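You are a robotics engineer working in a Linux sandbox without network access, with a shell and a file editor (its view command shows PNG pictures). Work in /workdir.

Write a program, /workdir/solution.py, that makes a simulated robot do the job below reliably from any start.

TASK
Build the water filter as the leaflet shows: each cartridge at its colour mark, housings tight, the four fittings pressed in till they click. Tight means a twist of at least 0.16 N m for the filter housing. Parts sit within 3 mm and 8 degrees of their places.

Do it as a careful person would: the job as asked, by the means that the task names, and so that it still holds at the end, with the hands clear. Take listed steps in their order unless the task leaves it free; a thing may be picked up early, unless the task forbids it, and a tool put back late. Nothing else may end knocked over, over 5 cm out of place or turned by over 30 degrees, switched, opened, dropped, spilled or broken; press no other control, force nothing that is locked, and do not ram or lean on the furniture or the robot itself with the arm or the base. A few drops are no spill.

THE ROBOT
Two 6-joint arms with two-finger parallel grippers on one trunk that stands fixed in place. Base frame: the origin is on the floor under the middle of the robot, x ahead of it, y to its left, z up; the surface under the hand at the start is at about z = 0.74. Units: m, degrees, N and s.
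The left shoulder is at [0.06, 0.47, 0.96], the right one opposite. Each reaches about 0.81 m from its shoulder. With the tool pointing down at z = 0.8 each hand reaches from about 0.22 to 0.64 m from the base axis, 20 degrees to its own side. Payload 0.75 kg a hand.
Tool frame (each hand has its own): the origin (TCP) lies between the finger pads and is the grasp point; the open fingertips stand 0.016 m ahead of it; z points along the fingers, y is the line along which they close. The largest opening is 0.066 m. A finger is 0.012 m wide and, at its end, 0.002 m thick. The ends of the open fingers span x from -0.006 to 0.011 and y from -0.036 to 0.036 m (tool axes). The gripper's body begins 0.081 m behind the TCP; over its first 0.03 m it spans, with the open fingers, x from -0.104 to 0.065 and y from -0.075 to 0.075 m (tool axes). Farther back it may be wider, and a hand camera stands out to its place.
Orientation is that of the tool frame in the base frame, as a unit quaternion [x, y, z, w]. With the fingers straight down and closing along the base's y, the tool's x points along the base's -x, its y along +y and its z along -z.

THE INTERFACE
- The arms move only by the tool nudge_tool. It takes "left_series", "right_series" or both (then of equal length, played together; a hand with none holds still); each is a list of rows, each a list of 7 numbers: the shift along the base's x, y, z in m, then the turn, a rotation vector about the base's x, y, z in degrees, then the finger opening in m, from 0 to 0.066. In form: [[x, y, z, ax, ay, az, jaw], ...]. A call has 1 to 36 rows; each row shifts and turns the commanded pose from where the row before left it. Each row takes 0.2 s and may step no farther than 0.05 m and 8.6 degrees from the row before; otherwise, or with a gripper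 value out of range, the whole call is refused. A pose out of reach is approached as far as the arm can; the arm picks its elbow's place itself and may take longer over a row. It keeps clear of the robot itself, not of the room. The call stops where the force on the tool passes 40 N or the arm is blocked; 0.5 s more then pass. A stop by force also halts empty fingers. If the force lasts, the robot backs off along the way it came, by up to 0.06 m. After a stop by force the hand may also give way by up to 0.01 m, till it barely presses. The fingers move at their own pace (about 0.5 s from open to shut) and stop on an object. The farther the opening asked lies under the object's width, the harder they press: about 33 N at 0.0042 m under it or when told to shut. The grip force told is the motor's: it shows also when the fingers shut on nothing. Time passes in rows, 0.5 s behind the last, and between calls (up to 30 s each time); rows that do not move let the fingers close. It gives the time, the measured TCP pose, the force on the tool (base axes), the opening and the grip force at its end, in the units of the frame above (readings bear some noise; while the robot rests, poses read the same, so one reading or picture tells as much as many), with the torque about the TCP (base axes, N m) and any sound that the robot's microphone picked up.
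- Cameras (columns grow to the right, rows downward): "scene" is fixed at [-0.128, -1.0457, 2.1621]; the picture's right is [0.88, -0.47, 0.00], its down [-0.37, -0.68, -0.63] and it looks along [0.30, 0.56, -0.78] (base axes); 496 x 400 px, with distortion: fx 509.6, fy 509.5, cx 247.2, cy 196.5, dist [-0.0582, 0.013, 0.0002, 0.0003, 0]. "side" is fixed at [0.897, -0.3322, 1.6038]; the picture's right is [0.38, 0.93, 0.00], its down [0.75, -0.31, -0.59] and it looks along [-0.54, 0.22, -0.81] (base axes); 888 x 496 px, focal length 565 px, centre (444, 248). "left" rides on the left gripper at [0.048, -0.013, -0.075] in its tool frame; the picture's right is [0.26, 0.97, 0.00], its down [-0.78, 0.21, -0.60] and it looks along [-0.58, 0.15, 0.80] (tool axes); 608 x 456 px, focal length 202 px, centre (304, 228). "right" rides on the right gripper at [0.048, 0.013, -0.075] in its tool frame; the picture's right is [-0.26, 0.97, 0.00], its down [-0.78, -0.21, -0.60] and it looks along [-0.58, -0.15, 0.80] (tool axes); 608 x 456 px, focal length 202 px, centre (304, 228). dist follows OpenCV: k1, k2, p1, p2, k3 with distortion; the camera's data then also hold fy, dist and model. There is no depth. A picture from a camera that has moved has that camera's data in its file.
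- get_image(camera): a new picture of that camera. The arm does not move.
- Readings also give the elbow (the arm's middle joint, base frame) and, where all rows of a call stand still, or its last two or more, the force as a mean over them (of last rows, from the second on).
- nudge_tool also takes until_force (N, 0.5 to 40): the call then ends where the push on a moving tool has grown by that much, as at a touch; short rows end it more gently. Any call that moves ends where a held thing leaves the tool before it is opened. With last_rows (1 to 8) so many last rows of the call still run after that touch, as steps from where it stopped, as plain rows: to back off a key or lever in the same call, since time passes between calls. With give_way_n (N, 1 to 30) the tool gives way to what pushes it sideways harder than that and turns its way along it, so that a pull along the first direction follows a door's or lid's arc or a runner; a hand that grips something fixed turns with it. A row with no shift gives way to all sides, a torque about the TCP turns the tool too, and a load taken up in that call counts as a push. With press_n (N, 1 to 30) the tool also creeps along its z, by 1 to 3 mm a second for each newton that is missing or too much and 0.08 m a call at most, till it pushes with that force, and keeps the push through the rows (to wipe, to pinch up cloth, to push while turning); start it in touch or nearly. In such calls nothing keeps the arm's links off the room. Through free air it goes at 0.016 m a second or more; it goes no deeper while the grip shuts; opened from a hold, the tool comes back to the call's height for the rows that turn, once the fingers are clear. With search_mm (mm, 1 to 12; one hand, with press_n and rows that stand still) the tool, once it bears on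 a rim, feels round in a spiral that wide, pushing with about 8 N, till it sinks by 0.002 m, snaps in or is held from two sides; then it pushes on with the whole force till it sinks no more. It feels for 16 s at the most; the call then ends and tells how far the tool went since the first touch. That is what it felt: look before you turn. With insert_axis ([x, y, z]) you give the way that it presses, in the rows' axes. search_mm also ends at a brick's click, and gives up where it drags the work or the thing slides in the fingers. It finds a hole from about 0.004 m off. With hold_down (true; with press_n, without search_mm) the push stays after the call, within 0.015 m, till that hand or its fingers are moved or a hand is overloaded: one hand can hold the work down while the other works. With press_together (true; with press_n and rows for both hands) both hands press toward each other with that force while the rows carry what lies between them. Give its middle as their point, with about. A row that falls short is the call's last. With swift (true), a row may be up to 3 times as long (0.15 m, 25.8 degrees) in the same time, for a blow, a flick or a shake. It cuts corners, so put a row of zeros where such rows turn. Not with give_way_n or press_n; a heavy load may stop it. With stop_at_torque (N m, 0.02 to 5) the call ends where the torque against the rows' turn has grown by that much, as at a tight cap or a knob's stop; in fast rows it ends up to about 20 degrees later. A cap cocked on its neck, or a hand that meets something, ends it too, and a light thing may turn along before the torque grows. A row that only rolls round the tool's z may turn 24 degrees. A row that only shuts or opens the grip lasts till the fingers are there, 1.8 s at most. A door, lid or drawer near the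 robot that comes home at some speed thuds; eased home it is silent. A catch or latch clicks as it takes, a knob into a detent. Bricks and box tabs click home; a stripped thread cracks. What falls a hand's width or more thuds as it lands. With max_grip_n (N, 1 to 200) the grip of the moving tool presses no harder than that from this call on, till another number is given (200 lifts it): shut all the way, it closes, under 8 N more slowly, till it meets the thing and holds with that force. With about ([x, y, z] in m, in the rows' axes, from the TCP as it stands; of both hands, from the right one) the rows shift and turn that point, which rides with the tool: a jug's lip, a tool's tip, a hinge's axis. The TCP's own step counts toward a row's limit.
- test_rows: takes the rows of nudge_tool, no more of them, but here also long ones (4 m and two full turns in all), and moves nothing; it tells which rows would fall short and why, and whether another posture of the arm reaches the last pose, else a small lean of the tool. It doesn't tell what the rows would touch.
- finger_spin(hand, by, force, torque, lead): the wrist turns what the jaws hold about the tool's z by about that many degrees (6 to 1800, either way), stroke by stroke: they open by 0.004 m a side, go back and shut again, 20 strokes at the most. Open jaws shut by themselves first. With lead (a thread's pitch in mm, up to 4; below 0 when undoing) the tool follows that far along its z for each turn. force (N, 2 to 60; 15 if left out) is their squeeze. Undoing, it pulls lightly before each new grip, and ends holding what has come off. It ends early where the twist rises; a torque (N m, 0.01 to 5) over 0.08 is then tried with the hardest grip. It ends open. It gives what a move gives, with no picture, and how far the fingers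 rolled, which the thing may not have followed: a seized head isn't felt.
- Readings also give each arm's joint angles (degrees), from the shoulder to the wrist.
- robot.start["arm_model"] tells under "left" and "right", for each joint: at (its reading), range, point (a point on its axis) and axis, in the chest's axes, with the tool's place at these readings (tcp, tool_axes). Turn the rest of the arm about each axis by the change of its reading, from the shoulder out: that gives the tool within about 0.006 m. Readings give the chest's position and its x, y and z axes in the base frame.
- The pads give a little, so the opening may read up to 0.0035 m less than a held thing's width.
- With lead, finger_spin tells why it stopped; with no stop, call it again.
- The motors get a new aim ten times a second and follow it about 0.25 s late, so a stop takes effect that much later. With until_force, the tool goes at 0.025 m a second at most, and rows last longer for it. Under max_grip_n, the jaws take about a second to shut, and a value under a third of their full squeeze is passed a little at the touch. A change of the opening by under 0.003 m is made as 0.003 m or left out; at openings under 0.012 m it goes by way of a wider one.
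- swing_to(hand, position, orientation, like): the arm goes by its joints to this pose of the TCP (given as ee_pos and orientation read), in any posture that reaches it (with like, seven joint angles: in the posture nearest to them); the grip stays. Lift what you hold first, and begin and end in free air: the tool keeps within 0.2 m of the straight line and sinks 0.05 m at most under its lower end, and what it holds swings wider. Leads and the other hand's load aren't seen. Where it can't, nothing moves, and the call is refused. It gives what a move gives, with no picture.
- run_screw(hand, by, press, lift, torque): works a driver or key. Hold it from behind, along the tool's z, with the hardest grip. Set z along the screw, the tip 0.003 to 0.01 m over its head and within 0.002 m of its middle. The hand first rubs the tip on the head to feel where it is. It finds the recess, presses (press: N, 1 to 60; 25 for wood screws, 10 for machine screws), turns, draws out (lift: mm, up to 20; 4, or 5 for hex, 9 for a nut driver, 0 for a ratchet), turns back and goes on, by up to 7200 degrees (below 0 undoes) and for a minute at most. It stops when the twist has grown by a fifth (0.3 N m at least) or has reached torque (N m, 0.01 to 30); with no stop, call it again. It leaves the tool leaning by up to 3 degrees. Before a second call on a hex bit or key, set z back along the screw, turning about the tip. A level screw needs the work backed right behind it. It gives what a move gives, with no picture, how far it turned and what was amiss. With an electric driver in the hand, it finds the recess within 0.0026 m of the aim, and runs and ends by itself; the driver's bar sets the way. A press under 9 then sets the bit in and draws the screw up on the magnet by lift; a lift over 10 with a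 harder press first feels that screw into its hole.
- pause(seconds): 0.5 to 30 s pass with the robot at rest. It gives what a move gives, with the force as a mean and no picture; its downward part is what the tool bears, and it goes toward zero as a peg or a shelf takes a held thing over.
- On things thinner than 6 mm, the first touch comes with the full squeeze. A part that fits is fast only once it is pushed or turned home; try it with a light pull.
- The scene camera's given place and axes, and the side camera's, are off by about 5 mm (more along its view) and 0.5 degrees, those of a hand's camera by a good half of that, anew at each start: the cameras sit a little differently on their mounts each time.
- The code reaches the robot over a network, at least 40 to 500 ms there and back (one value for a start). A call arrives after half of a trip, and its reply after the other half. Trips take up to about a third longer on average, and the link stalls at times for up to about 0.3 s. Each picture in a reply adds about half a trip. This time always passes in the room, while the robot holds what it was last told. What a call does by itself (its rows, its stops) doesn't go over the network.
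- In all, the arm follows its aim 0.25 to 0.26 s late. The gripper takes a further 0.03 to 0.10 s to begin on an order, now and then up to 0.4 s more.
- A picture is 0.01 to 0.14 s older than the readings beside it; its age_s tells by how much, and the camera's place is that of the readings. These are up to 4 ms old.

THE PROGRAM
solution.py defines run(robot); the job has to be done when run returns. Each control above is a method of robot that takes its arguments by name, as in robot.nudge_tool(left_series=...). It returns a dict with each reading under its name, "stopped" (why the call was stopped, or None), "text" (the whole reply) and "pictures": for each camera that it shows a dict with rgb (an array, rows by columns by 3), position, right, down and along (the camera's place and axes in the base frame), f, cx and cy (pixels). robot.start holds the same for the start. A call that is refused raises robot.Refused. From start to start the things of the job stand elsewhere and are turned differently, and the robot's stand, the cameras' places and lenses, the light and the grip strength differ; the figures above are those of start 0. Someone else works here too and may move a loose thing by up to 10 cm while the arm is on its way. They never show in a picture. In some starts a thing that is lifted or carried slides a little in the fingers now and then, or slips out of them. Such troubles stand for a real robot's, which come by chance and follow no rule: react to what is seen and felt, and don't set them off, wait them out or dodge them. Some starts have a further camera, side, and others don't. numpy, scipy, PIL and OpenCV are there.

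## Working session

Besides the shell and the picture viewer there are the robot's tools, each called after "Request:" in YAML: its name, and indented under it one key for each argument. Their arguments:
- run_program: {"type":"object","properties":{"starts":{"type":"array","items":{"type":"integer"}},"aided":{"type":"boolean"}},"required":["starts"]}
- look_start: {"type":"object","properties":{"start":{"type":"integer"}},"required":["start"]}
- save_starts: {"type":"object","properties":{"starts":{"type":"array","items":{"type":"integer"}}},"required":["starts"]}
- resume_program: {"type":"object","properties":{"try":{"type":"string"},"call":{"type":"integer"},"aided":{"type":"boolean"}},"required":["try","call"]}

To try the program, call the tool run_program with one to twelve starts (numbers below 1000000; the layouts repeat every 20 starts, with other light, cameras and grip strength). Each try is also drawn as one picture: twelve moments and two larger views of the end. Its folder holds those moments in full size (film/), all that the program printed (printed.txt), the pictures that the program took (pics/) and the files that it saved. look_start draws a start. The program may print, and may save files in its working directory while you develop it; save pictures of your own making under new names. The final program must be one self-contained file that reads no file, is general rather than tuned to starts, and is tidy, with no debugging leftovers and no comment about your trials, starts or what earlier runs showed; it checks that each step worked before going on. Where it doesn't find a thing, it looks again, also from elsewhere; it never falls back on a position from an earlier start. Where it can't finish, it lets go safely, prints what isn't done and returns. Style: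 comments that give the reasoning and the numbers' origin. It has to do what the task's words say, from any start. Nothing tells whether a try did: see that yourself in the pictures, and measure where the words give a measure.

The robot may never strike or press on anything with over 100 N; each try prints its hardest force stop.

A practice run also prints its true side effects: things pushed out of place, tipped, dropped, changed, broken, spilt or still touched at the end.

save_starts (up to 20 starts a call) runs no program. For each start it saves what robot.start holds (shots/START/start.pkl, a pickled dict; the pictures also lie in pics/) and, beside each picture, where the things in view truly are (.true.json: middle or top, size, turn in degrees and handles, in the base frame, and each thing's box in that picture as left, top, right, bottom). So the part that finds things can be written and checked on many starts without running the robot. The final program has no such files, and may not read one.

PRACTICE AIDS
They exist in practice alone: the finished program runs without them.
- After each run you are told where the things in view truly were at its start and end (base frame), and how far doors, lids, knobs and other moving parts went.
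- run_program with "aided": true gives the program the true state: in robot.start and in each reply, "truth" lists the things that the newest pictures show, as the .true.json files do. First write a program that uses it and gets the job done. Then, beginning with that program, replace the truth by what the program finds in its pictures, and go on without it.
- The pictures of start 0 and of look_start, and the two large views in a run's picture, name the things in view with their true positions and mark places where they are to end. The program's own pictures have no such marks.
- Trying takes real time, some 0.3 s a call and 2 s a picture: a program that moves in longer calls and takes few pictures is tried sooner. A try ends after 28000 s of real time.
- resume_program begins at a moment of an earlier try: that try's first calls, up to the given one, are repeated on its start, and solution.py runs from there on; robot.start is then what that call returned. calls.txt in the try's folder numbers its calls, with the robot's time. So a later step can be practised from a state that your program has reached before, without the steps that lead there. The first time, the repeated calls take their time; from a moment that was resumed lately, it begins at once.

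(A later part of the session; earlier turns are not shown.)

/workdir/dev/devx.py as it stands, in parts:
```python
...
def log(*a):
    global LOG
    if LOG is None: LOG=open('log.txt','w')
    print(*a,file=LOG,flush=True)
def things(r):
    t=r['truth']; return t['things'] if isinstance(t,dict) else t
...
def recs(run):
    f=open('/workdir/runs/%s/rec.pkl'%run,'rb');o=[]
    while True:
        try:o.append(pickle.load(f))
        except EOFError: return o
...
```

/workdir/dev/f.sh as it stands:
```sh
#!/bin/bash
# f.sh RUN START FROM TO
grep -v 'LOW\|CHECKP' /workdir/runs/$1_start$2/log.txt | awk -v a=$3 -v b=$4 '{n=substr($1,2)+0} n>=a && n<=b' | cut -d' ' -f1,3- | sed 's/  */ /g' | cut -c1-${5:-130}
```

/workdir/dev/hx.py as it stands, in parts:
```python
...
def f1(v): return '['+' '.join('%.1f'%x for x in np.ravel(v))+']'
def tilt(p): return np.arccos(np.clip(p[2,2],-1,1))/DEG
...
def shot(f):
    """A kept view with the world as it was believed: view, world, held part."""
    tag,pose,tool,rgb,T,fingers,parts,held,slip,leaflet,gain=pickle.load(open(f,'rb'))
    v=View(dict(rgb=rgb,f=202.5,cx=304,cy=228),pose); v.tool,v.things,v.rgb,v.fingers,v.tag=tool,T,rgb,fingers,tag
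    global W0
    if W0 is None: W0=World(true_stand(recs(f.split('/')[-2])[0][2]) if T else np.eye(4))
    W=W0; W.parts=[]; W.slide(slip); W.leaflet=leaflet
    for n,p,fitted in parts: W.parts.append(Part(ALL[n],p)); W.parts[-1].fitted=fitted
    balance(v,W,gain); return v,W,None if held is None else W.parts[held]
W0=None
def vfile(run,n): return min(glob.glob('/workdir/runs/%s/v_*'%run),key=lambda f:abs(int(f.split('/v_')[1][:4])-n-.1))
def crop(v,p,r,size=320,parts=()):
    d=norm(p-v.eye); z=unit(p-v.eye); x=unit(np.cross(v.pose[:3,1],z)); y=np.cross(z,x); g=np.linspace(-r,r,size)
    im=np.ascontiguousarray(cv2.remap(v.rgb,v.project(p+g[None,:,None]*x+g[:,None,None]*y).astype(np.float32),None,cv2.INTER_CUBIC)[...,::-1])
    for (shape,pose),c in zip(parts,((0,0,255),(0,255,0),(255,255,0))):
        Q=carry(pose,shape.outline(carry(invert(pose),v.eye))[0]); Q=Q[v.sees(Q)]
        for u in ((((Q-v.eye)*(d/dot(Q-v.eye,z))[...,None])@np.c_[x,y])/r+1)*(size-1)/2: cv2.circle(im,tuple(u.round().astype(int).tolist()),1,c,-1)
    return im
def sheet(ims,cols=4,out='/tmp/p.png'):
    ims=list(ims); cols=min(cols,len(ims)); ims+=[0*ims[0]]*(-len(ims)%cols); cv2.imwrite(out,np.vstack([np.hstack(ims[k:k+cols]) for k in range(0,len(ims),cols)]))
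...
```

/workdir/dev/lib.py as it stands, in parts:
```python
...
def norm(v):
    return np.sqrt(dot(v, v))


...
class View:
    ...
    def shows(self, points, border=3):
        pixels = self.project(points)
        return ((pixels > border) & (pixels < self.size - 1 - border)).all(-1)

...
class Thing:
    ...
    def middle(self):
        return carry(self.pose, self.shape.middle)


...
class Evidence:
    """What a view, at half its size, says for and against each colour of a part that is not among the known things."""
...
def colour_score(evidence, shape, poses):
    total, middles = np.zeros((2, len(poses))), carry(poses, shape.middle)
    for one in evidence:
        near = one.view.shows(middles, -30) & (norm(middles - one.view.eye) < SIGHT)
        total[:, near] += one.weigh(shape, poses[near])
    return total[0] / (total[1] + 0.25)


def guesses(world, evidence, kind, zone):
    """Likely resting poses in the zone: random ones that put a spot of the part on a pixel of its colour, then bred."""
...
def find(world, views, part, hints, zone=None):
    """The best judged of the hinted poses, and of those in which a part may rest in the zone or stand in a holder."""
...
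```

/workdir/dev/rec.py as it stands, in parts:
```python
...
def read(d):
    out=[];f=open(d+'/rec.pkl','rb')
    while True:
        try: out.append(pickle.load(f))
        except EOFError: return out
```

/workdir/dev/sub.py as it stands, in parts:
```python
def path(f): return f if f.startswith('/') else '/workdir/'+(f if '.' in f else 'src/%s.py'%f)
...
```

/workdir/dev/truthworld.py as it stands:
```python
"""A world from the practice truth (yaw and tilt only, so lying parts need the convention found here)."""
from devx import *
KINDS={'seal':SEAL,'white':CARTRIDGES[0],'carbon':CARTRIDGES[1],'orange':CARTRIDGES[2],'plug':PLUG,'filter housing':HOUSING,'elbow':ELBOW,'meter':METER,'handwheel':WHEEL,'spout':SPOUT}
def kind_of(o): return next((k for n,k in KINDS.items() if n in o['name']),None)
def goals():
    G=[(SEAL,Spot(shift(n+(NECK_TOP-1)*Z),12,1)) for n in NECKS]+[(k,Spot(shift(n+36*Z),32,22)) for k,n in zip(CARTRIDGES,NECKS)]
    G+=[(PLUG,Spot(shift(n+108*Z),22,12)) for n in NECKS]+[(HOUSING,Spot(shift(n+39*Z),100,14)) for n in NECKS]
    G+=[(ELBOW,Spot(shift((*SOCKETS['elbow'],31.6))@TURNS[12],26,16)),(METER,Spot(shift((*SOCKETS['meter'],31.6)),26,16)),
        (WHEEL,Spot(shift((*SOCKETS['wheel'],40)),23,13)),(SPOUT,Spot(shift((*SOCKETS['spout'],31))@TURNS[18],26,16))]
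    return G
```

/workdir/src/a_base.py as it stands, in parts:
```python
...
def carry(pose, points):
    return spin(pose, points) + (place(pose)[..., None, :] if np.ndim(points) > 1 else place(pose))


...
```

View /tmp/p.png

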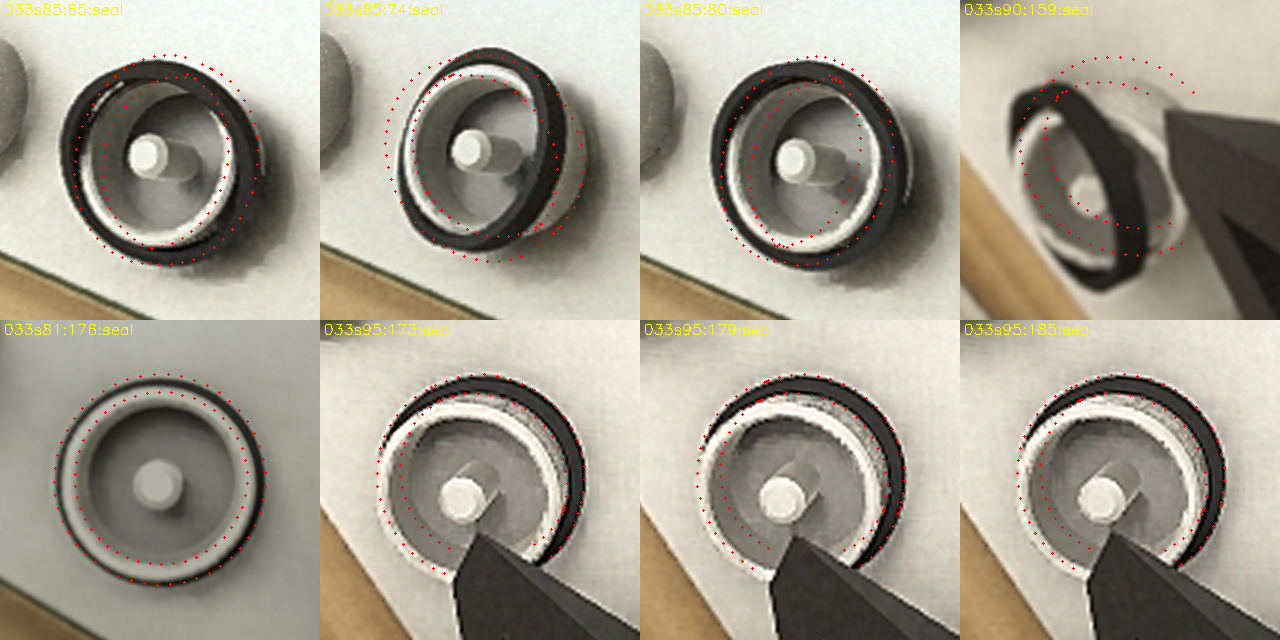

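```bash
cd /workdir; cat runs/033_start97/log.txt | cut -c1-250 | head -20; bash dev/f.sh 033 91 36 60; bash dev/f.sh 033 80 160 215; bash dev/f.sh 033 80 385 445 | head -70
```

```text
#77 t231 TROUBLE the elbow is not to be found
#77 t231 PRINT Stopped: the elbow is not to be found.
#78 t236 PRINT Not done: orange cartridge, plug, plug, plug, housing, housing, housing, black cartridge, seal, seal, seal, white cartridge, handwheel, elbow, meter, spout
#78 t236 END cpu 66 wall 611
#40 stock ora1.12 plu1.40 plu1.37 plu1.35 hou0.98 hou0.85 hou0.84 bla1.23 sea1.10 sea1.02 sea0.99 whi1.34 han1.06 elb1.14 met0.69 
#40 STEP sea0 [-0.0 -87.8 14.2] tilt 0 wall 415
#40 route seal 4.3 right row 3 
#42 confirm True 0.71 moved [1.6 -1.4 0.3] T-B[-1.1 0.7 -0.5] t0/1
#44 hold w3.2 lean 46 T-B[-1.4 0.5 0.5] t1/1
#46 inhand 0.57/0.57/0.59 at [1.1 -90.7 37.0] moved [-1.2 0.1 0.9] T-B[-0.6 0.2 -1.0] t1/2 w3.2
#46 route seal 2.2 right row 3 
#49 TROUBLE the right arm stopped: stopped in row 15 (right hand): the held thing left the tool; the commanded pose is now the mea
#49 recover
#52 let go
#52 STEP sea0 [189.6 28.0 76.8] tilt 0 wall 524
#160 hold w36.5 lean 15 T-B[1.1 -0.3 -0.1] t0/0
#162 inhand 0.56/0.56/0.56 at [102.5 278.8 26.7] moved [0.3 0.6 0.1] T-B[-0.0 -0.4 0.3] t1/0 w36.5
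#162 route white 0.6 left row 11 
#164 inhand 0.43/0.42/0.43 at [189.9 114.9 68.4] moved [-0.3 -0.5 -0.1] T-B[0.9 -0.3 -0.4] t1/0 w36.5
#169 push 1.5 err [0.1 -0.7 -2.8 -0.0 0.0 -0.0] T-B[0.7 -0.3 -0.2] t1/0 Fz1.6 
#170 inhand 0.37/0.36/0.27 at [188.8 115.4 48.2] moved [-0.7 0.3 0.0] T-B[1.4 -0.6 -0.2] t1/0 w36.5
#171 push 1 err [-0.4 -0.8 0.2 -0.0 -0.0 -0.0] T-B[1.1 -0.3 -0.2] t0/0 Fz5.0 
#172 let go
#173 check q0.52 [0.1 -1.3 -0.0 -0.0 -0.0 -1.9] T-B[0.7 0.0 0.0] t0/0 slip [0.5 0.1 -0.0]
#173 DONE whi4 in 35
#173 STEP ora5 [110.0 217.9 42.1] tilt 0 wall 1318
#173 route orange 3.4 right row 81 
#176 confirm True 0.92 moved [1.2 0.4 -0.0] T-B[-0.7 -0.7 -0.1] t0/0
#179 hold w36.5 lean 45 T-B[0.2 -1.6 0.9] t1/0
#181 inhand 0.82/0.82/0.80 at [111.5 216.3 24.8] moved [0.7 -0.5 2.3] T-B[-0.5 -0.9 0.2] t0/1 w36.5
#181 route orange 0.6 right row 57 
#184 inhand 0.73/0.73/0.73 at [187.5 -63.9 63.4] moved [-0.5 0.4 -1.7] T-B[-0.4 0.1 -0.4] t1/1 w36.5
#190 push 1.5 err [3.3 -4.0 6.9 -0.2 -0.9 -0.5] T-B[-0.4 -0.2 0.1] t0/1 Fz9.3 
#192 inhand 0.59/0.61/0.63 at [188.7 -61.5 59.4] moved [-0.3 0.1 0.5] T-B[-0.2 -0.1 0.6] t1/1 w36.5
#194 push 1.5 err [2.3 -0.7 7.5 -0.0 -1.1 -0.5] T-B[-1.4 -0.7 -0.6] t1/1 Fz11.6 
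#199 push 1.5 err [3.4 -2.4 8.5 -0.1 -1.1 -0.2] T-B[-0.7 0.3 0.4] t1/1 Fz10.9 
#204 push 1.5 err [3.9 -1.3 8.3 0.1 -1.3 -0.1] T-B[-1.1 -0.6 -0.4] t1/1 Fz10.8 
#207 push 1.5 err [1.3 -0.6 5.8 0.1 -0.9 0.1] T-B[-1.4 -0.3 0.2] t2/1 Fz9.9 
#209 inhand 0.46/0.49/0.55 at [184.6 -61.0 59.9] moved [-1.0 -0.4 -0.5] T-B[0.1 -0.1 1.1] t3/1 w36.5
#211 push 1.5 err [1.1 0.9 5.7 0.1 -0.8 0.3] T-B[0.1 0.1 0.2] t1/1 Fz8.6 
#387 sweep 837+120 Tz 0.09 F [-7.7 5.6 1.9] w51.6 T-B[1.0 -0.0 -8.0] t0/0 y-120/1 slip [-0.4 1.6 0.7]
#390 sweep 956+98 Tz 0.14 F [-5.2 2.3 2.3] w52.2 T-B[0.1 -0.1 -9.0] t0/0 y142/1 slip [-0.5 1.7 0.7]
#391 sweep 1055+7 Tz 0.26 F [-4.9 3.5 2.4] w52.5 T-B[0.1 -0.1 -9.0] t0/0 y135/1 slip [-0.5 1.7 0.7]
#392 sweep 1062+7 Tz 0.33 F [-7.9 4.0 2.1] w52.5 T-B[0.1 -0.1 -9.0] t0/0 y128/1 slip [-0.5 1.7 0.7]
#393 sweep 1069+6 Tz 0.37 F [-5.9 2.6 0.4] w52.5 T-B[0.1 -0.1 -9.0] t0/0 y122/1 slip [-0.5 1.7 0.7]
#396 sweep 1075+6 Tz 0.45 F [7.3 -8.9 -2.2] w51.6 T-B[-0.0 -0.5 -9.0] t0/0 y118/1 slip [-0.7 2.2 0.5]
#397 let go
#399 DONE hou10 in 199
#399 STEP hou11 [217.8 341.6 27.4] tilt 91 wall 3537
#399 route housin 8.0 left row 6 [([107, 231, 0], 0)] 
#401 confirm True 0.53 moved [-0.6 -0.2 0.1] T-B[1.2 0.2 0.5] t91/91 y-1/97
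#405 hold w51.3 lean 34 T-B[0.1 0.1 0.2] t91/91 y0/97
#407 inhand 0.36/0.36/0.36 at [214.9 391.1 55.4] moved [0.0 0.0 0.1] T-B[0.2 -0.6 0.2] t91/92 y-1/106 w51.3
#407 route housin 6.6 left row 46 [([107, 231, 0], 0)] 
#409 inhand 0.34/0.34/0.34 at [106.9 231.2 27.9] moved [0.0 0.6 -0.2] T-B[0.4 0.3 0.1] t0/0 y30/-84 w51.3
#410 push 1 err [-1.1 1.1 -0.2 0.1 0.1 -0.2] T-B[0.0 0.7 0.2] t0/0 y30/-84 Fz4.9 
#411 let go
#411 route housin 2.7 right row 88 
#414 confirm True 0.48 moved [-0.7 2.5 0.0] T-B[-0.3 -0.7 -0.0] t0/1 y30/-86
#419 hold w51.0 lean 45 T-B[0.1 -1.2 -0.0] t1/1 y30/-86
#421 inhand 0.29/0.29/0.28 at [105.9 229.6 22.2] moved [0.1 -0.2 0.4] T-B[-0.3 -1.3 -0.2] t1/2 y29/-86 w51.0
#421 route housin 0.7 right row 47 
#423 inhand 0.34/0.34/0.34 at [188.0 -58.4 138.9] moved [-0.4 -1.0 -0.6] T-B[0.2 -0.6 0.1] t2/2 y71/1 w50.8
#428 push 1.5 err [-0.3 3.7 10.6 1.4 -0.1 -0.1] T-B[0.1 -1.4 1.5] t3/1 y72/1 Fz11.4 
#428 hold w50.8 lean 47 T-B[0.1 -1.4 6.6] t3/1 y72/1
#429 TROUBLE the housing does not go in
#429 recover
#433 inhand 0.25/0.25/0.27 at [55.4 141.9 25.4] moved [-0.0 -0.0 0.0] T-B[0.0 -1.4 5.6] t4/0 y7/-49 w50.5
#434 push 1 err [-0.3 -0.7 -2.4 -0.2 -0.0 -0.1] T-B[-0.3 -0.6 5.4] t4/0 y7/-49 Fz2.6 
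#435 let go
#435 STEP hou11 [57.1 141.9 49.0] tilt 0 wall 3739
#435 route housin 1.2 right row 49 
#437 confirm True 0.58 moved [-4.7 -3.8 -0.1] T-B[0.1 -0.6 0.1] t0/0 y7/-57
#437 route housin 1.2 right row 49 
#439 confirm True 0.56 moved [0.0 0.3 -0.1] T-B[0.1 -0.8 0.2] t0/1 y7/-58
#441 hold w51.3 lean 15 T-B[0.9 0.3 0.2] t0/1 y7/-58
#443 inhand 0.31/0.31/0.30 at [53.3 136.8 27.0] moved [0.6 0.0 1.4] T-B[-0.0 -0.2 -1.0] t1/1 y7/-58 w51.3
#443 route housin 0.4 right row 49 
#445 inhand 0.33/0.33/0.32 at [190.2 -59.8 140.7] moved [-0.4 0.0 -0.5] T-B[1.1 0.5 -0.7] t1/1 y-25/1 w51.3
```

```bash
cd /workdir; cat > dev/surv.py <<'E'
"""surv.py RUN kind : the truth of a part in the survey's views, and what find makes of them."""
from hx import *
run=sys.argv[1].replace('s','_start'); name=sys.argv[2]; lo,hi=map(int,sys.argv[3:5])
fs=[f for f in sorted(glob.glob('/workdir/runs/%s/v_*'%run)) if lo<=int(f.split('/v_')[1][:4])<=hi]
V=[]
for f in fs: v,W,_=shot(f); v.n=f.split('/v_')[1][:4]; V.append(v)
part=next(p for p in W.parts if p.kind.name.startswith(name))
tr=next(o for v in V for o in v.things if kind_of(o) is part.kind); print(tr['p'],tr['tilt'],tr['yaw'],'believed',part.middle)
print([(p.kind.name[:3],p.middle.round().astype(int).tolist()) for p in W.parts[-4:]])
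ims=[]
for v in V:
    if v.shows(tr['p']) and norm(v.eye-tr['p'])<520:
        im=crop(v,tr['p'],55,240,parts=[(part.shape,part.pose)]); cv2.putText(im,v.n+' %.0f'%norm(v.eye-tr['p']),(3,14),0,.5,(0,255,255)); ims.append(im)
sheet(ims[:20],5)
E
python3 dev/surv.py 033s97 elb 0 99
```

```text
[ 254. -310.    4.] 99 18.0 believed [ -55.89 -483.12    9.51]
[('han', [80, -373, 10]), ('elb', [-56, -483, 10]), ('met', [258, -267, 7]), ('spo', [190, -339, 71])]
```

View /tmp/p.png

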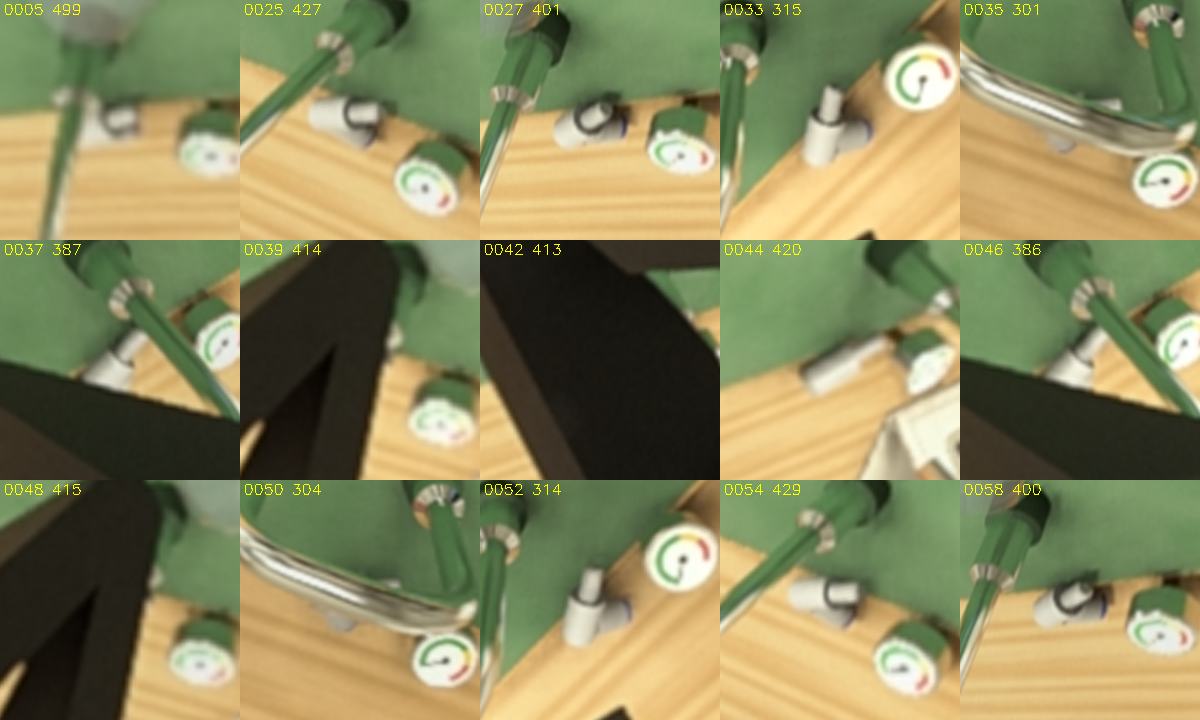

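```bash
cd /workdir; cat > dev/surv2.py <<'E'
from hx import *
run=sys.argv[1].replace('s','_start'); name=sys.argv[2]; lo,hi=map(int,sys.argv[3:5])
fs=[f for f in sorted(glob.glob('/workdir/runs/%s/v_*'%run)) if lo<=int(f.split('/v_')[1][:4])<=hi]
V=[]
for f in fs: v,W,_=shot(f); v.n=f.split('/v_')[1][:4]; V.append(v)
if len(sys.argv)>5: W=shot(vfile(run,int(sys.argv[5])))[1]
tr=next(o for v in V for o in v.things if kind_of(o).name.startswith(name))
part=next(p for p in W.parts if p.kind.name.startswith(name) and not p.fitted)
tr=min((o for o in V[-1].things+[tr] if kind_of(o) is part.kind),key=lambda o:norm(o['p']-part.middle))
print(tr['p'],tr['tilt'],len(V))
ev=[Evidence(v,W,part) for v in V]
for seed in range(4):
    W.rng=np.random.default_rng(seed); t=time.process_time()
    G=guesses(W,ev,part.kind,workspace)
    print([ (carry(g,part.shape.middle).round().astype(int).tolist(),round(s,2)) for g,s in zip(G,colour_score(ev,part.shape,G).tolist())])
    q,pose,_=find(W,V,part,G); print(' q%.2f'%q,f1(carry(pose,part.shape.middle)),'t%.0f'%tilt(pose),'%.1fs'%(time.process_time()-t))
q,pose,_=find(W,V,part,[],lambda p,m=0:norm((p-tr['p'])[...,:2])<25+m); print('near q%.2f'%q,f1(carry(pose,part.shape.middle)),'t%.0f'%tilt(pose),colour_score(ev,part.shape,pose[None]))
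E
python3 dev/surv2.py 033s97 elb 5 38 70;  python3 dev/surv2.py 033s97 elb 42 77; sed -n 1,60p src/a_base.py | grep -n "" | head -5; grep -n "white" src/b_view.py src/c_shapes.py
```

```text
[ 254. -310.    4.] 99 16
[([250, -317, 4], 0.19), ([353, -106, -3], 0.19), ([-25, -445, 10], 0.18), ([-65, -493, -3], 0.17), ([353, -175, -3], 0.16), ([351, -32, -3], 0.13), ([399, -222, 9], 0.11), ([352, -96, -3], 0.18)]
 q0.64 [249.9 -316.0 8.3] t115 0.9s
[([353, -110, -3], 0.19), ([250, -317, 6], 0.18), ([-30, -436, 10], 0.17), ([351, -208, -3], 0.17), ([399, -215, -3], 0.16), ([353, -72, -3], 0.16), ([-62, -487, -3], 0.14), ([351, 95, -3], 0.1)]
 q0.40 [246.9 -319.8 10.8] t107 0.9s
[([353, -207, -3], 0.19), ([353, -105, -3], 0.19), ([251, -318, 4], 0.18), ([-25, -445, 10], 0.18), ([352, -146, -3], 0.17), ([-65, -501, -3], 0.16), ([354, -19, -3], 0.13), ([352, 39, -3], 0.12)]
 q0.64 [250.0 -316.0 8.2] t115 1.1s
[([353, -98, -3], 0.2), ([-53, -488, 10], 0.17), ([351, -14, -3], 0.15), ([-32, -432, 9], 0.14), ([261, -323, 8], 0.14), ([399, -211, -3], 0.13), ([352, -101, -3], 0.18), ([352, 40, -3], 0.08)]
 q0.39 [265.3 -325.0 0.6] t78 0.9s
near q0.64 [249.9 -316.0 8.2] t115 [0.32]
[ 254. -310.    4.] 99 18
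[([353, -101, -3], 0.19), ([353, -208, -3], 0.18), ([354, -44, -3], 0.16), ([350, -163, -3], 0.16), ([248, -315, 8], 0.13), ([-56, -543, -3], 0.12), ([-64, -493, -3], 0.11), ([358, 124, -3], 0.07)]
 q0.53 [250.0 -316.4 8.0] t115 1.3s
[([353, -211, -3], 0.18), ([352, -53, -3], 0.17), ([352, -114, -3], 0.15), ([249, -316, 7], 0.14), ([-59, -533, -3], 0.14), ([397, -216, -3], 0.12), ([352, 5, -3], 0.12), ([-63, -462, -3], 0.1)]
 q0.51 [249.8 -316.6 7.8] t116 1.1s
[([355, -166, -3], 0.17), ([396, -214, -3], 0.17), ([352, -100, -3], 0.16), ([352, -53, -3], 0.16), ([247, -317, 8], 0.13), ([352, -11, -3], 0.13), ([-46, -525, -3], 0.12), ([-63, -484, -3], 0.11)]
 q0.52 [249.9 -316.5 8.0] t115 1.1s
[([353, -211, -3], 0.2), ([351, -33, -3], 0.16), ([352, -107, -3], 0.14), ([-58, -525, 10], 0.13), ([248, -321, 8], 0.11), ([397, -215, -3], 0.11), ([352, -50, -3], 0.16), ([353, 52, -3], 0.08)]
 q0.27 [247.0 -321.3 8.0] t90 1.1s
near q0.53 [250.1 -316.5 8.0] t115 [0.25]
1:from contextlib import suppress
2:from functools import cached_property
3:from itertools import chain, islice, product
4:
5:import cv2
src/c_shapes.py:6:         'white': ((0.02, -0.08, -0.35), (0.035, 0.07, 0.33)), 'black': ((-0.01, -0.11, -1.75), (0.06, 0.08, 0.45)),
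```

```bash
cd /workdir; cat > dev/endtab.py <<'E'
from hx import *
for d in sorted(sum([glob.glob('/workdir/runs/%s_start*'%r) for r in sys.argv[1:]],[])):
    R=recs(d.split('/')[-1]); last={}
    if 'DONE spo14' not in open(d+'/log.txt').read(): continue
    H={}
    for r in R:
        if 'truth' in r[2]:
            for o in things(r[2]): last[o['name']]=o
            c={tuple(o['centre']) for o in things(r[2]) if o['name']=='filter housing'}
            if len(c)==3: H=sorted(c,key=lambda c:c[1])
    m=-np.arctan2(H[2][0]-H[0][0],H[2][1]-H[0][1])/DEG
    print(d.split('/')[-1],'manifold %.1f'%m,*['%s %.0f t%d'%(n.split()[1],last[n]['yaw']+90-m,last[n]['tilt']) for n in ('chrome spout','inlet elbow','flow meter')])
E
python3 dev/endtab.py 030 031 032 033; bash dev/f.sh 033 81 505 560 170; bash dev/f.sh 033 80 545 585 170
```

```text
030_start22 manifold 2.2 spout 1 t0 elbow -2 t2 meter -8 t0
030_start27 manifold -4.0 spout -8 t0 elbow 4 t0 meter 3 t0
030_start32 manifold 4.2 spout -3 t0 elbow -3 t0 meter -4 t0
030_start36 manifold -2.0 spout 4 t0 elbow 1 t0 meter 4 t0
031_start41 manifold 5.5 spout -4 t0 elbow -9 t0 meter -9 t0
031_start46 manifold -5.2 spout 5 t0 elbow 5 t0 meter 5 t0
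031_start47 manifold -4.2 spout 6 t0 elbow 4 t0 meter 1 t0
031_start55 manifold -11.4 spout 14 t0 elbow 12 t0 meter 9 t0
031_start56 manifold -1.0 spout 3 t0 elbow 1 t0 meter 0 t0
032_start63 manifold -0.3 spout 1 t0 elbow 0 t0 meter 1 t0
032_start64 manifold 0.3 spout 1 t0 elbow 1 t0 meter 1 t0
032_start72 manifold -0.7 spout 4 t0 elbow -0 t0 meter -4 t0
032_start74 manifold -0.3 spout 0 t0 elbow -2 t0 meter -2 t0
032_start76 manifold 1.0 spout 0 t0 elbow 1 t0 meter -3 t0
033_start80 manifold 0.3 spout 5 t0 elbow 2 t0 meter -0 t0
033_start81 manifold -0.0 spout 7 t0 elbow 0 t0 meter -2 t0
033_start85 manifold 1.3 spout 1 t0 elbow -0 t0 meter -2 t0
033_start99 manifold 0.3 spout 1 t0 elbow 2 t0 meter -1 t0
#507 confirm True 0.57 moved [-0.2 -0.1 -0.1] T-B[0.5 -0.3 -0.1] t0/1 y-60/32
#510 hold w30.2 lean 31 T-B[0.5 0.4 -0.1] t1/1 y-60/32
#512 inhand 0.32/0.32/0.41 at [242.9 -205.1 24.0] moved [1.1 0.1 -0.6] T-B[-0.6 0.6 0.9] t1/1 y-60/31 w30.2
#512 route meter 7.6 right row 264 [([10, -196, 0], 0)] 
#514 inhand 0.37/0.37/0.39 at [7.5 -195.0 27.7] moved [-0.5 0.1 0.5] T-B[0.0 -0.5 -1.8] t1/0 y-38/52 w30.2
#519 push 1.5 err [-0.3 0.4 1.3 0.1 0.1 0.5] T-B[-0.3 -0.4 -2.3] t0/0 y-36/54 Fz2.9 
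#520 inhand 0.44/0.42/0.42 at [9.7 -195.2 10.4] moved [-0.5 -0.3 0.2] T-B[0.2 -0.1 -2.5] t0/2 y-36/55 w30.2
#521 push 1 err [-0.2 0.4 1.6 -0.1 -0.2 0.1] T-B[0.6 -0.3 -1.6] t1/0 y-38/53 Fz4.3 
#522 let go
#522 route meter 2.0 right row 219 
#524 confirm True 0.64 moved [0.8 -0.1 2.2] T-B[-0.3 0.2 -2.3] t0/1 y-38/52
#526 hold w30.7 lean 46 T-B[0.0 1.2 -2.3] t2/1 y-39/52
#528 inhand 0.46/0.46/0.41 at [9.7 -195.8 28.3] moved [0.3 0.5 -0.0] T-B[-0.4 0.4 -2.3] t2/1 y-39/53 w30.7
#528 route meter 0.6 right row 219 
#530 inhand 0.32/0.35/0.33 at [126.2 -15.6 57.2] moved [0.1 0.1 -0.8] T-B[-0.0 1.0 -0.2] t2/1 y-91/-0 w30.4
#532 push 1.5 err [-0.3 -1.1 -2.5 -0.2 0.4 -0.0] T-B[0.6 1.4 -0.2] t1/0 y-91/-0 Fz2.8 
#533 inhand 0.37/0.35/0.30 at [126.3 -17.5 38.3] moved [-0.7 -0.3 0.2] T-B[1.3 1.7 -0.3] t1/1 y-91/-0 w30.4
#534 push 5 err [0.0 -0.2 1.9 -0.2 0.1 0.1] T-B[0.4 1.3 -0.6] t1/0 y-92/-0 Fz11.1 
#535 sent r {'may_stop': True} {'heard': 'snap'}
#535 push 12 err [0.3 -0.8 0.6 -0.1 0.2 -0.1] T-B[0.1 1.8 -0.2] t1/0 y-92/-0 Fz17.2 
#536 let go
#536 DONE met13 in 68
#536 STEP spo14 [190.1 -338.9 70.8] tilt 4 wall 4132
#536 route spout 2.0 right row 158 
#538 confirm True 0.38 moved [0.0 0.0 0.0] T-B[3.3 -1.5 0.2] t4/4 y-85/-90
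#540 hold w8.7 lean 45 T-B[4.3 -0.3 0.3] t4/4 y-83/-90
#542 inhand - at [188.9 -304.3 26.1] moved [-0.0 0.0 0.0] T-B[4.1 -0.5 0.2] t4/4 y-83/-90 w8.7
#542 route spout 0.8 right row 158 
#544 inhand - at [198.7 -131.8 67.6] moved [-0.0 -0.0 -0.0] T-B[4.7 -0.5 1.3] t0/0 y-83/-90 w8.7
#546 push 1.5 err [-0.8 0.1 -1.6 -0.2 0.3 0.3] T-B[3.7 -0.1 0.5] t0/0 y-83/-90 Fz1.8 
#547 inhand - at [200.2 -132.2 38.5] moved [-0.0 -0.0 0.0] T-B[3.7 -0.1 0.4] t0/0 y-83/-90 w8.7
#548 push 5 err [-0.5 0.1 1.6 -0.1 0.2 -0.1] T-B[4.6 -0.3 0.4] t0/0 y-83/-90 Fz8.9 
#549 push 12 err [-0.3 0.0 1.5 0.2 -0.0 -0.1] T-B[4.4 -0.1 0.6] t0/0 y-83/-90 Fz18.5 
#550 push 18 err [-0.1 0.0 1.3 0.2 0.1 -0.4] T-B[4.3 -0.1 0.8] t0/0 y-83/-91 Fz21.4 
#551 sent r {'may_stop': True} {'heard': 'snap'}
#551 push 24 err [-0.1 -0.3 -0.0 0.1 0.1 -0.2] T-B[3.2 0.1 1.1] t0/0 y-83/-90 Fz29.3 
#552 let go
#552 DONE spo14 in 30
#552 STEP han15 [78.3 -86.3 10.3] tilt 0 wall 4218
#552 route handwh 2.3 right row 10 
#554 confirm True 0.69 moved [0.7 -0.2 0.2] T-B[-0.6 0.1 -0.5] t0/0
#556 hold w28.7 lean 30 T-B[0.4 0.0 -0.5] t0/0
#558 inhand 0.53/0.53/0.53 at [79.5 -87.1 27.8] moved [0.3 -0.0 0.6] T-B[-0.1 0.6 -0.8] t0/0 w28.7
#558 route handwh 0.4 right row 10 
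#560 inhand 0.52/0.51/0.51 at [138.6 -131.9 62.6] moved [0.0 0.3 0.0] T-B[-0.1 0.5 -0.6] t0/1 w28.7
#545 sent r {'may_stop': True} {'heard': 'snap'}
#545 push 12 err [-0.1 0.0 1.4 0.1 0.0 -0.3] T-B[-0.1 -0.1 -1.1] t0/0 y-89/0 Fz16.6 
#546 let go
#546 DONE met13 in 37
#546 STEP spo14 [190.5 -338.9 70.8] tilt 4 wall 4522
#554 hunted spout q0.79 [195.0 -338.6 70.8] T-B[0.5 -1.9 0.2] t5/4 y-81/-82
#554 route spout 2.2 right row 193 
#557 confirm True 0.43 moved [0.0 0.0 0.0] T-B[0.5 -1.9 0.2] t5/4 y-81/-82
#560 hold w7.5 lean 61 T-B[-0.3 -2.5 0.2] t5/4 y-80/-82
#562 inhand - at [187.9 -304.3 25.5] moved [0.1 -0.0 0.1] T-B[-0.8 -1.5 0.6] t4/4 y-78/-82 w7.0
#562 route spout 0.7 right row 193 
#565 inhand - at [205.4 -130.2 68.4] moved [0.0 0.0 0.0] T-B[-1.2 -2.1 0.5] t3/0 y-86/-90 w7.0
#567 push 1.5 err [1.6 -0.5 7.6 -0.0 -1.1 -0.6] T-B[0.7 -1.4 0.3] t0/1 y-86/-90 Fz11.1 
#569 inhand - at [203.3 -131.1 46.8] moved [0.0 0.0 0.0] T-B[0.6 -1.6 0.9] t2/1 y-85/-90 w7.0
#573 push 1.5 err [-0.7 0.5 -2.6 -0.4 0.4 -0.2] T-B[1.3 -2.6 0.4] t2/1 y-85/-90 Fz2.2 
#574 inhand - at [203.4 -129.9 37.4] moved [0.0 0.0 0.0] T-B[1.3 -2.6 0.4] t2/1 y-85/-90 w7.0
#575 push 5 err [-1.1 0.1 1.6 -0.2 -0.0 -0.2] T-B[-0.1 -2.1 0.3] t0/0 y-85/-90 Fz12.3 
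#576 push 12 err [-0.9 -0.1 1.5 -0.1 -0.3 -0.4] T-B[-0.1 -1.8 0.5] t0/0 y-85/-90 Fz19.6 
#577 sent r {'may_stop': True} {'heard': 'snap'}
#577 push 18 err [-0.9 0.0 0.3 -0.1 0.2 -0.4] T-B[-0.2 -2.0 0.7] t0/0 y-85/-90 Fz24.4 
#578 let go
#578 DONE spo14 in 90
#578 STEP han15 [65.2 -27.4 10.2] tilt 0 wall 4660
#578 route handwh 2.2 right row 14 
#580 confirm True 0.69 moved [-1.7 -0.4 -0.0] T-B[-2.0 0.3 -0.2] t0/0
#584 hold w27.3 lean 30 T-B[-1.7 1.8 0.8] t0/0
```

```bash
cd /workdir; cat > dev/swivel.py <<'E'
from hx import *
for d in sorted(sum([glob.glob('/workdir/runs/%s_start*'%r) for r in sys.argv[1:]],[])):
    if not os.path.exists(d+'/rec.pkl'): continue
    R=recs(d.split('/')[-1]); out=''
    for name,z in (('chrome spout',(.854,.8565)),('inlet elbow',(.8025,.8045)),('flow meter',(.8,.8015))):
        ys=[]
        for r in R:
            if 'truth' in r[2]:
                for o in things(r[2]):
                    if o['name']==name and z[0]<o['centre'][2]<z[1] and o['tilt']<4 and (not ys or ys[-1][1]!=o['yaw']): ys.append((r[3],o['yaw']))
        if ys and np.ptp([y for _,y in ys])>=3: out+=' %s %s'%(name,' '.join('%d:%d'%y for y in ys[-9:]))
    if out: print(d.split('/')[-1],out)
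E
python3 dev/swivel.py 02[0-9] 030 031 032 033 2>&1 | cut -c1-260
```

```text
029_start15  inlet elbow 73:-105 93:-93
030_start26  inlet elbow 58:-135 72:-137 75:-138 78:-136
030_start36  inlet elbow 116:-89 131:-88 139:-89 152:-90 161:-91 162:-90 163:-91 166:-90 252:-91 flow meter 237:-87 239:-81 240:-87 252:-88
031_start41  inlet elbow 74:-90 120:-91 230:-92 231:-93
031_start46  inlet elbow 56:-109 72:-90
031_start47  inlet elbow 90:-120 91:-119 99:-120 109:-90
031_start56  inlet elbow 61:-148 67:-147 75:-90
032_start64  inlet elbow 375:-146 380:-145 395:-89
032_start76  inlet elbow 444:-152 452:-151 462:-88
032_start77  inlet elbow 558:-134 567:-133 577:-92
033_start85  inlet elbow 398:-144 406:-145 429:-89
```

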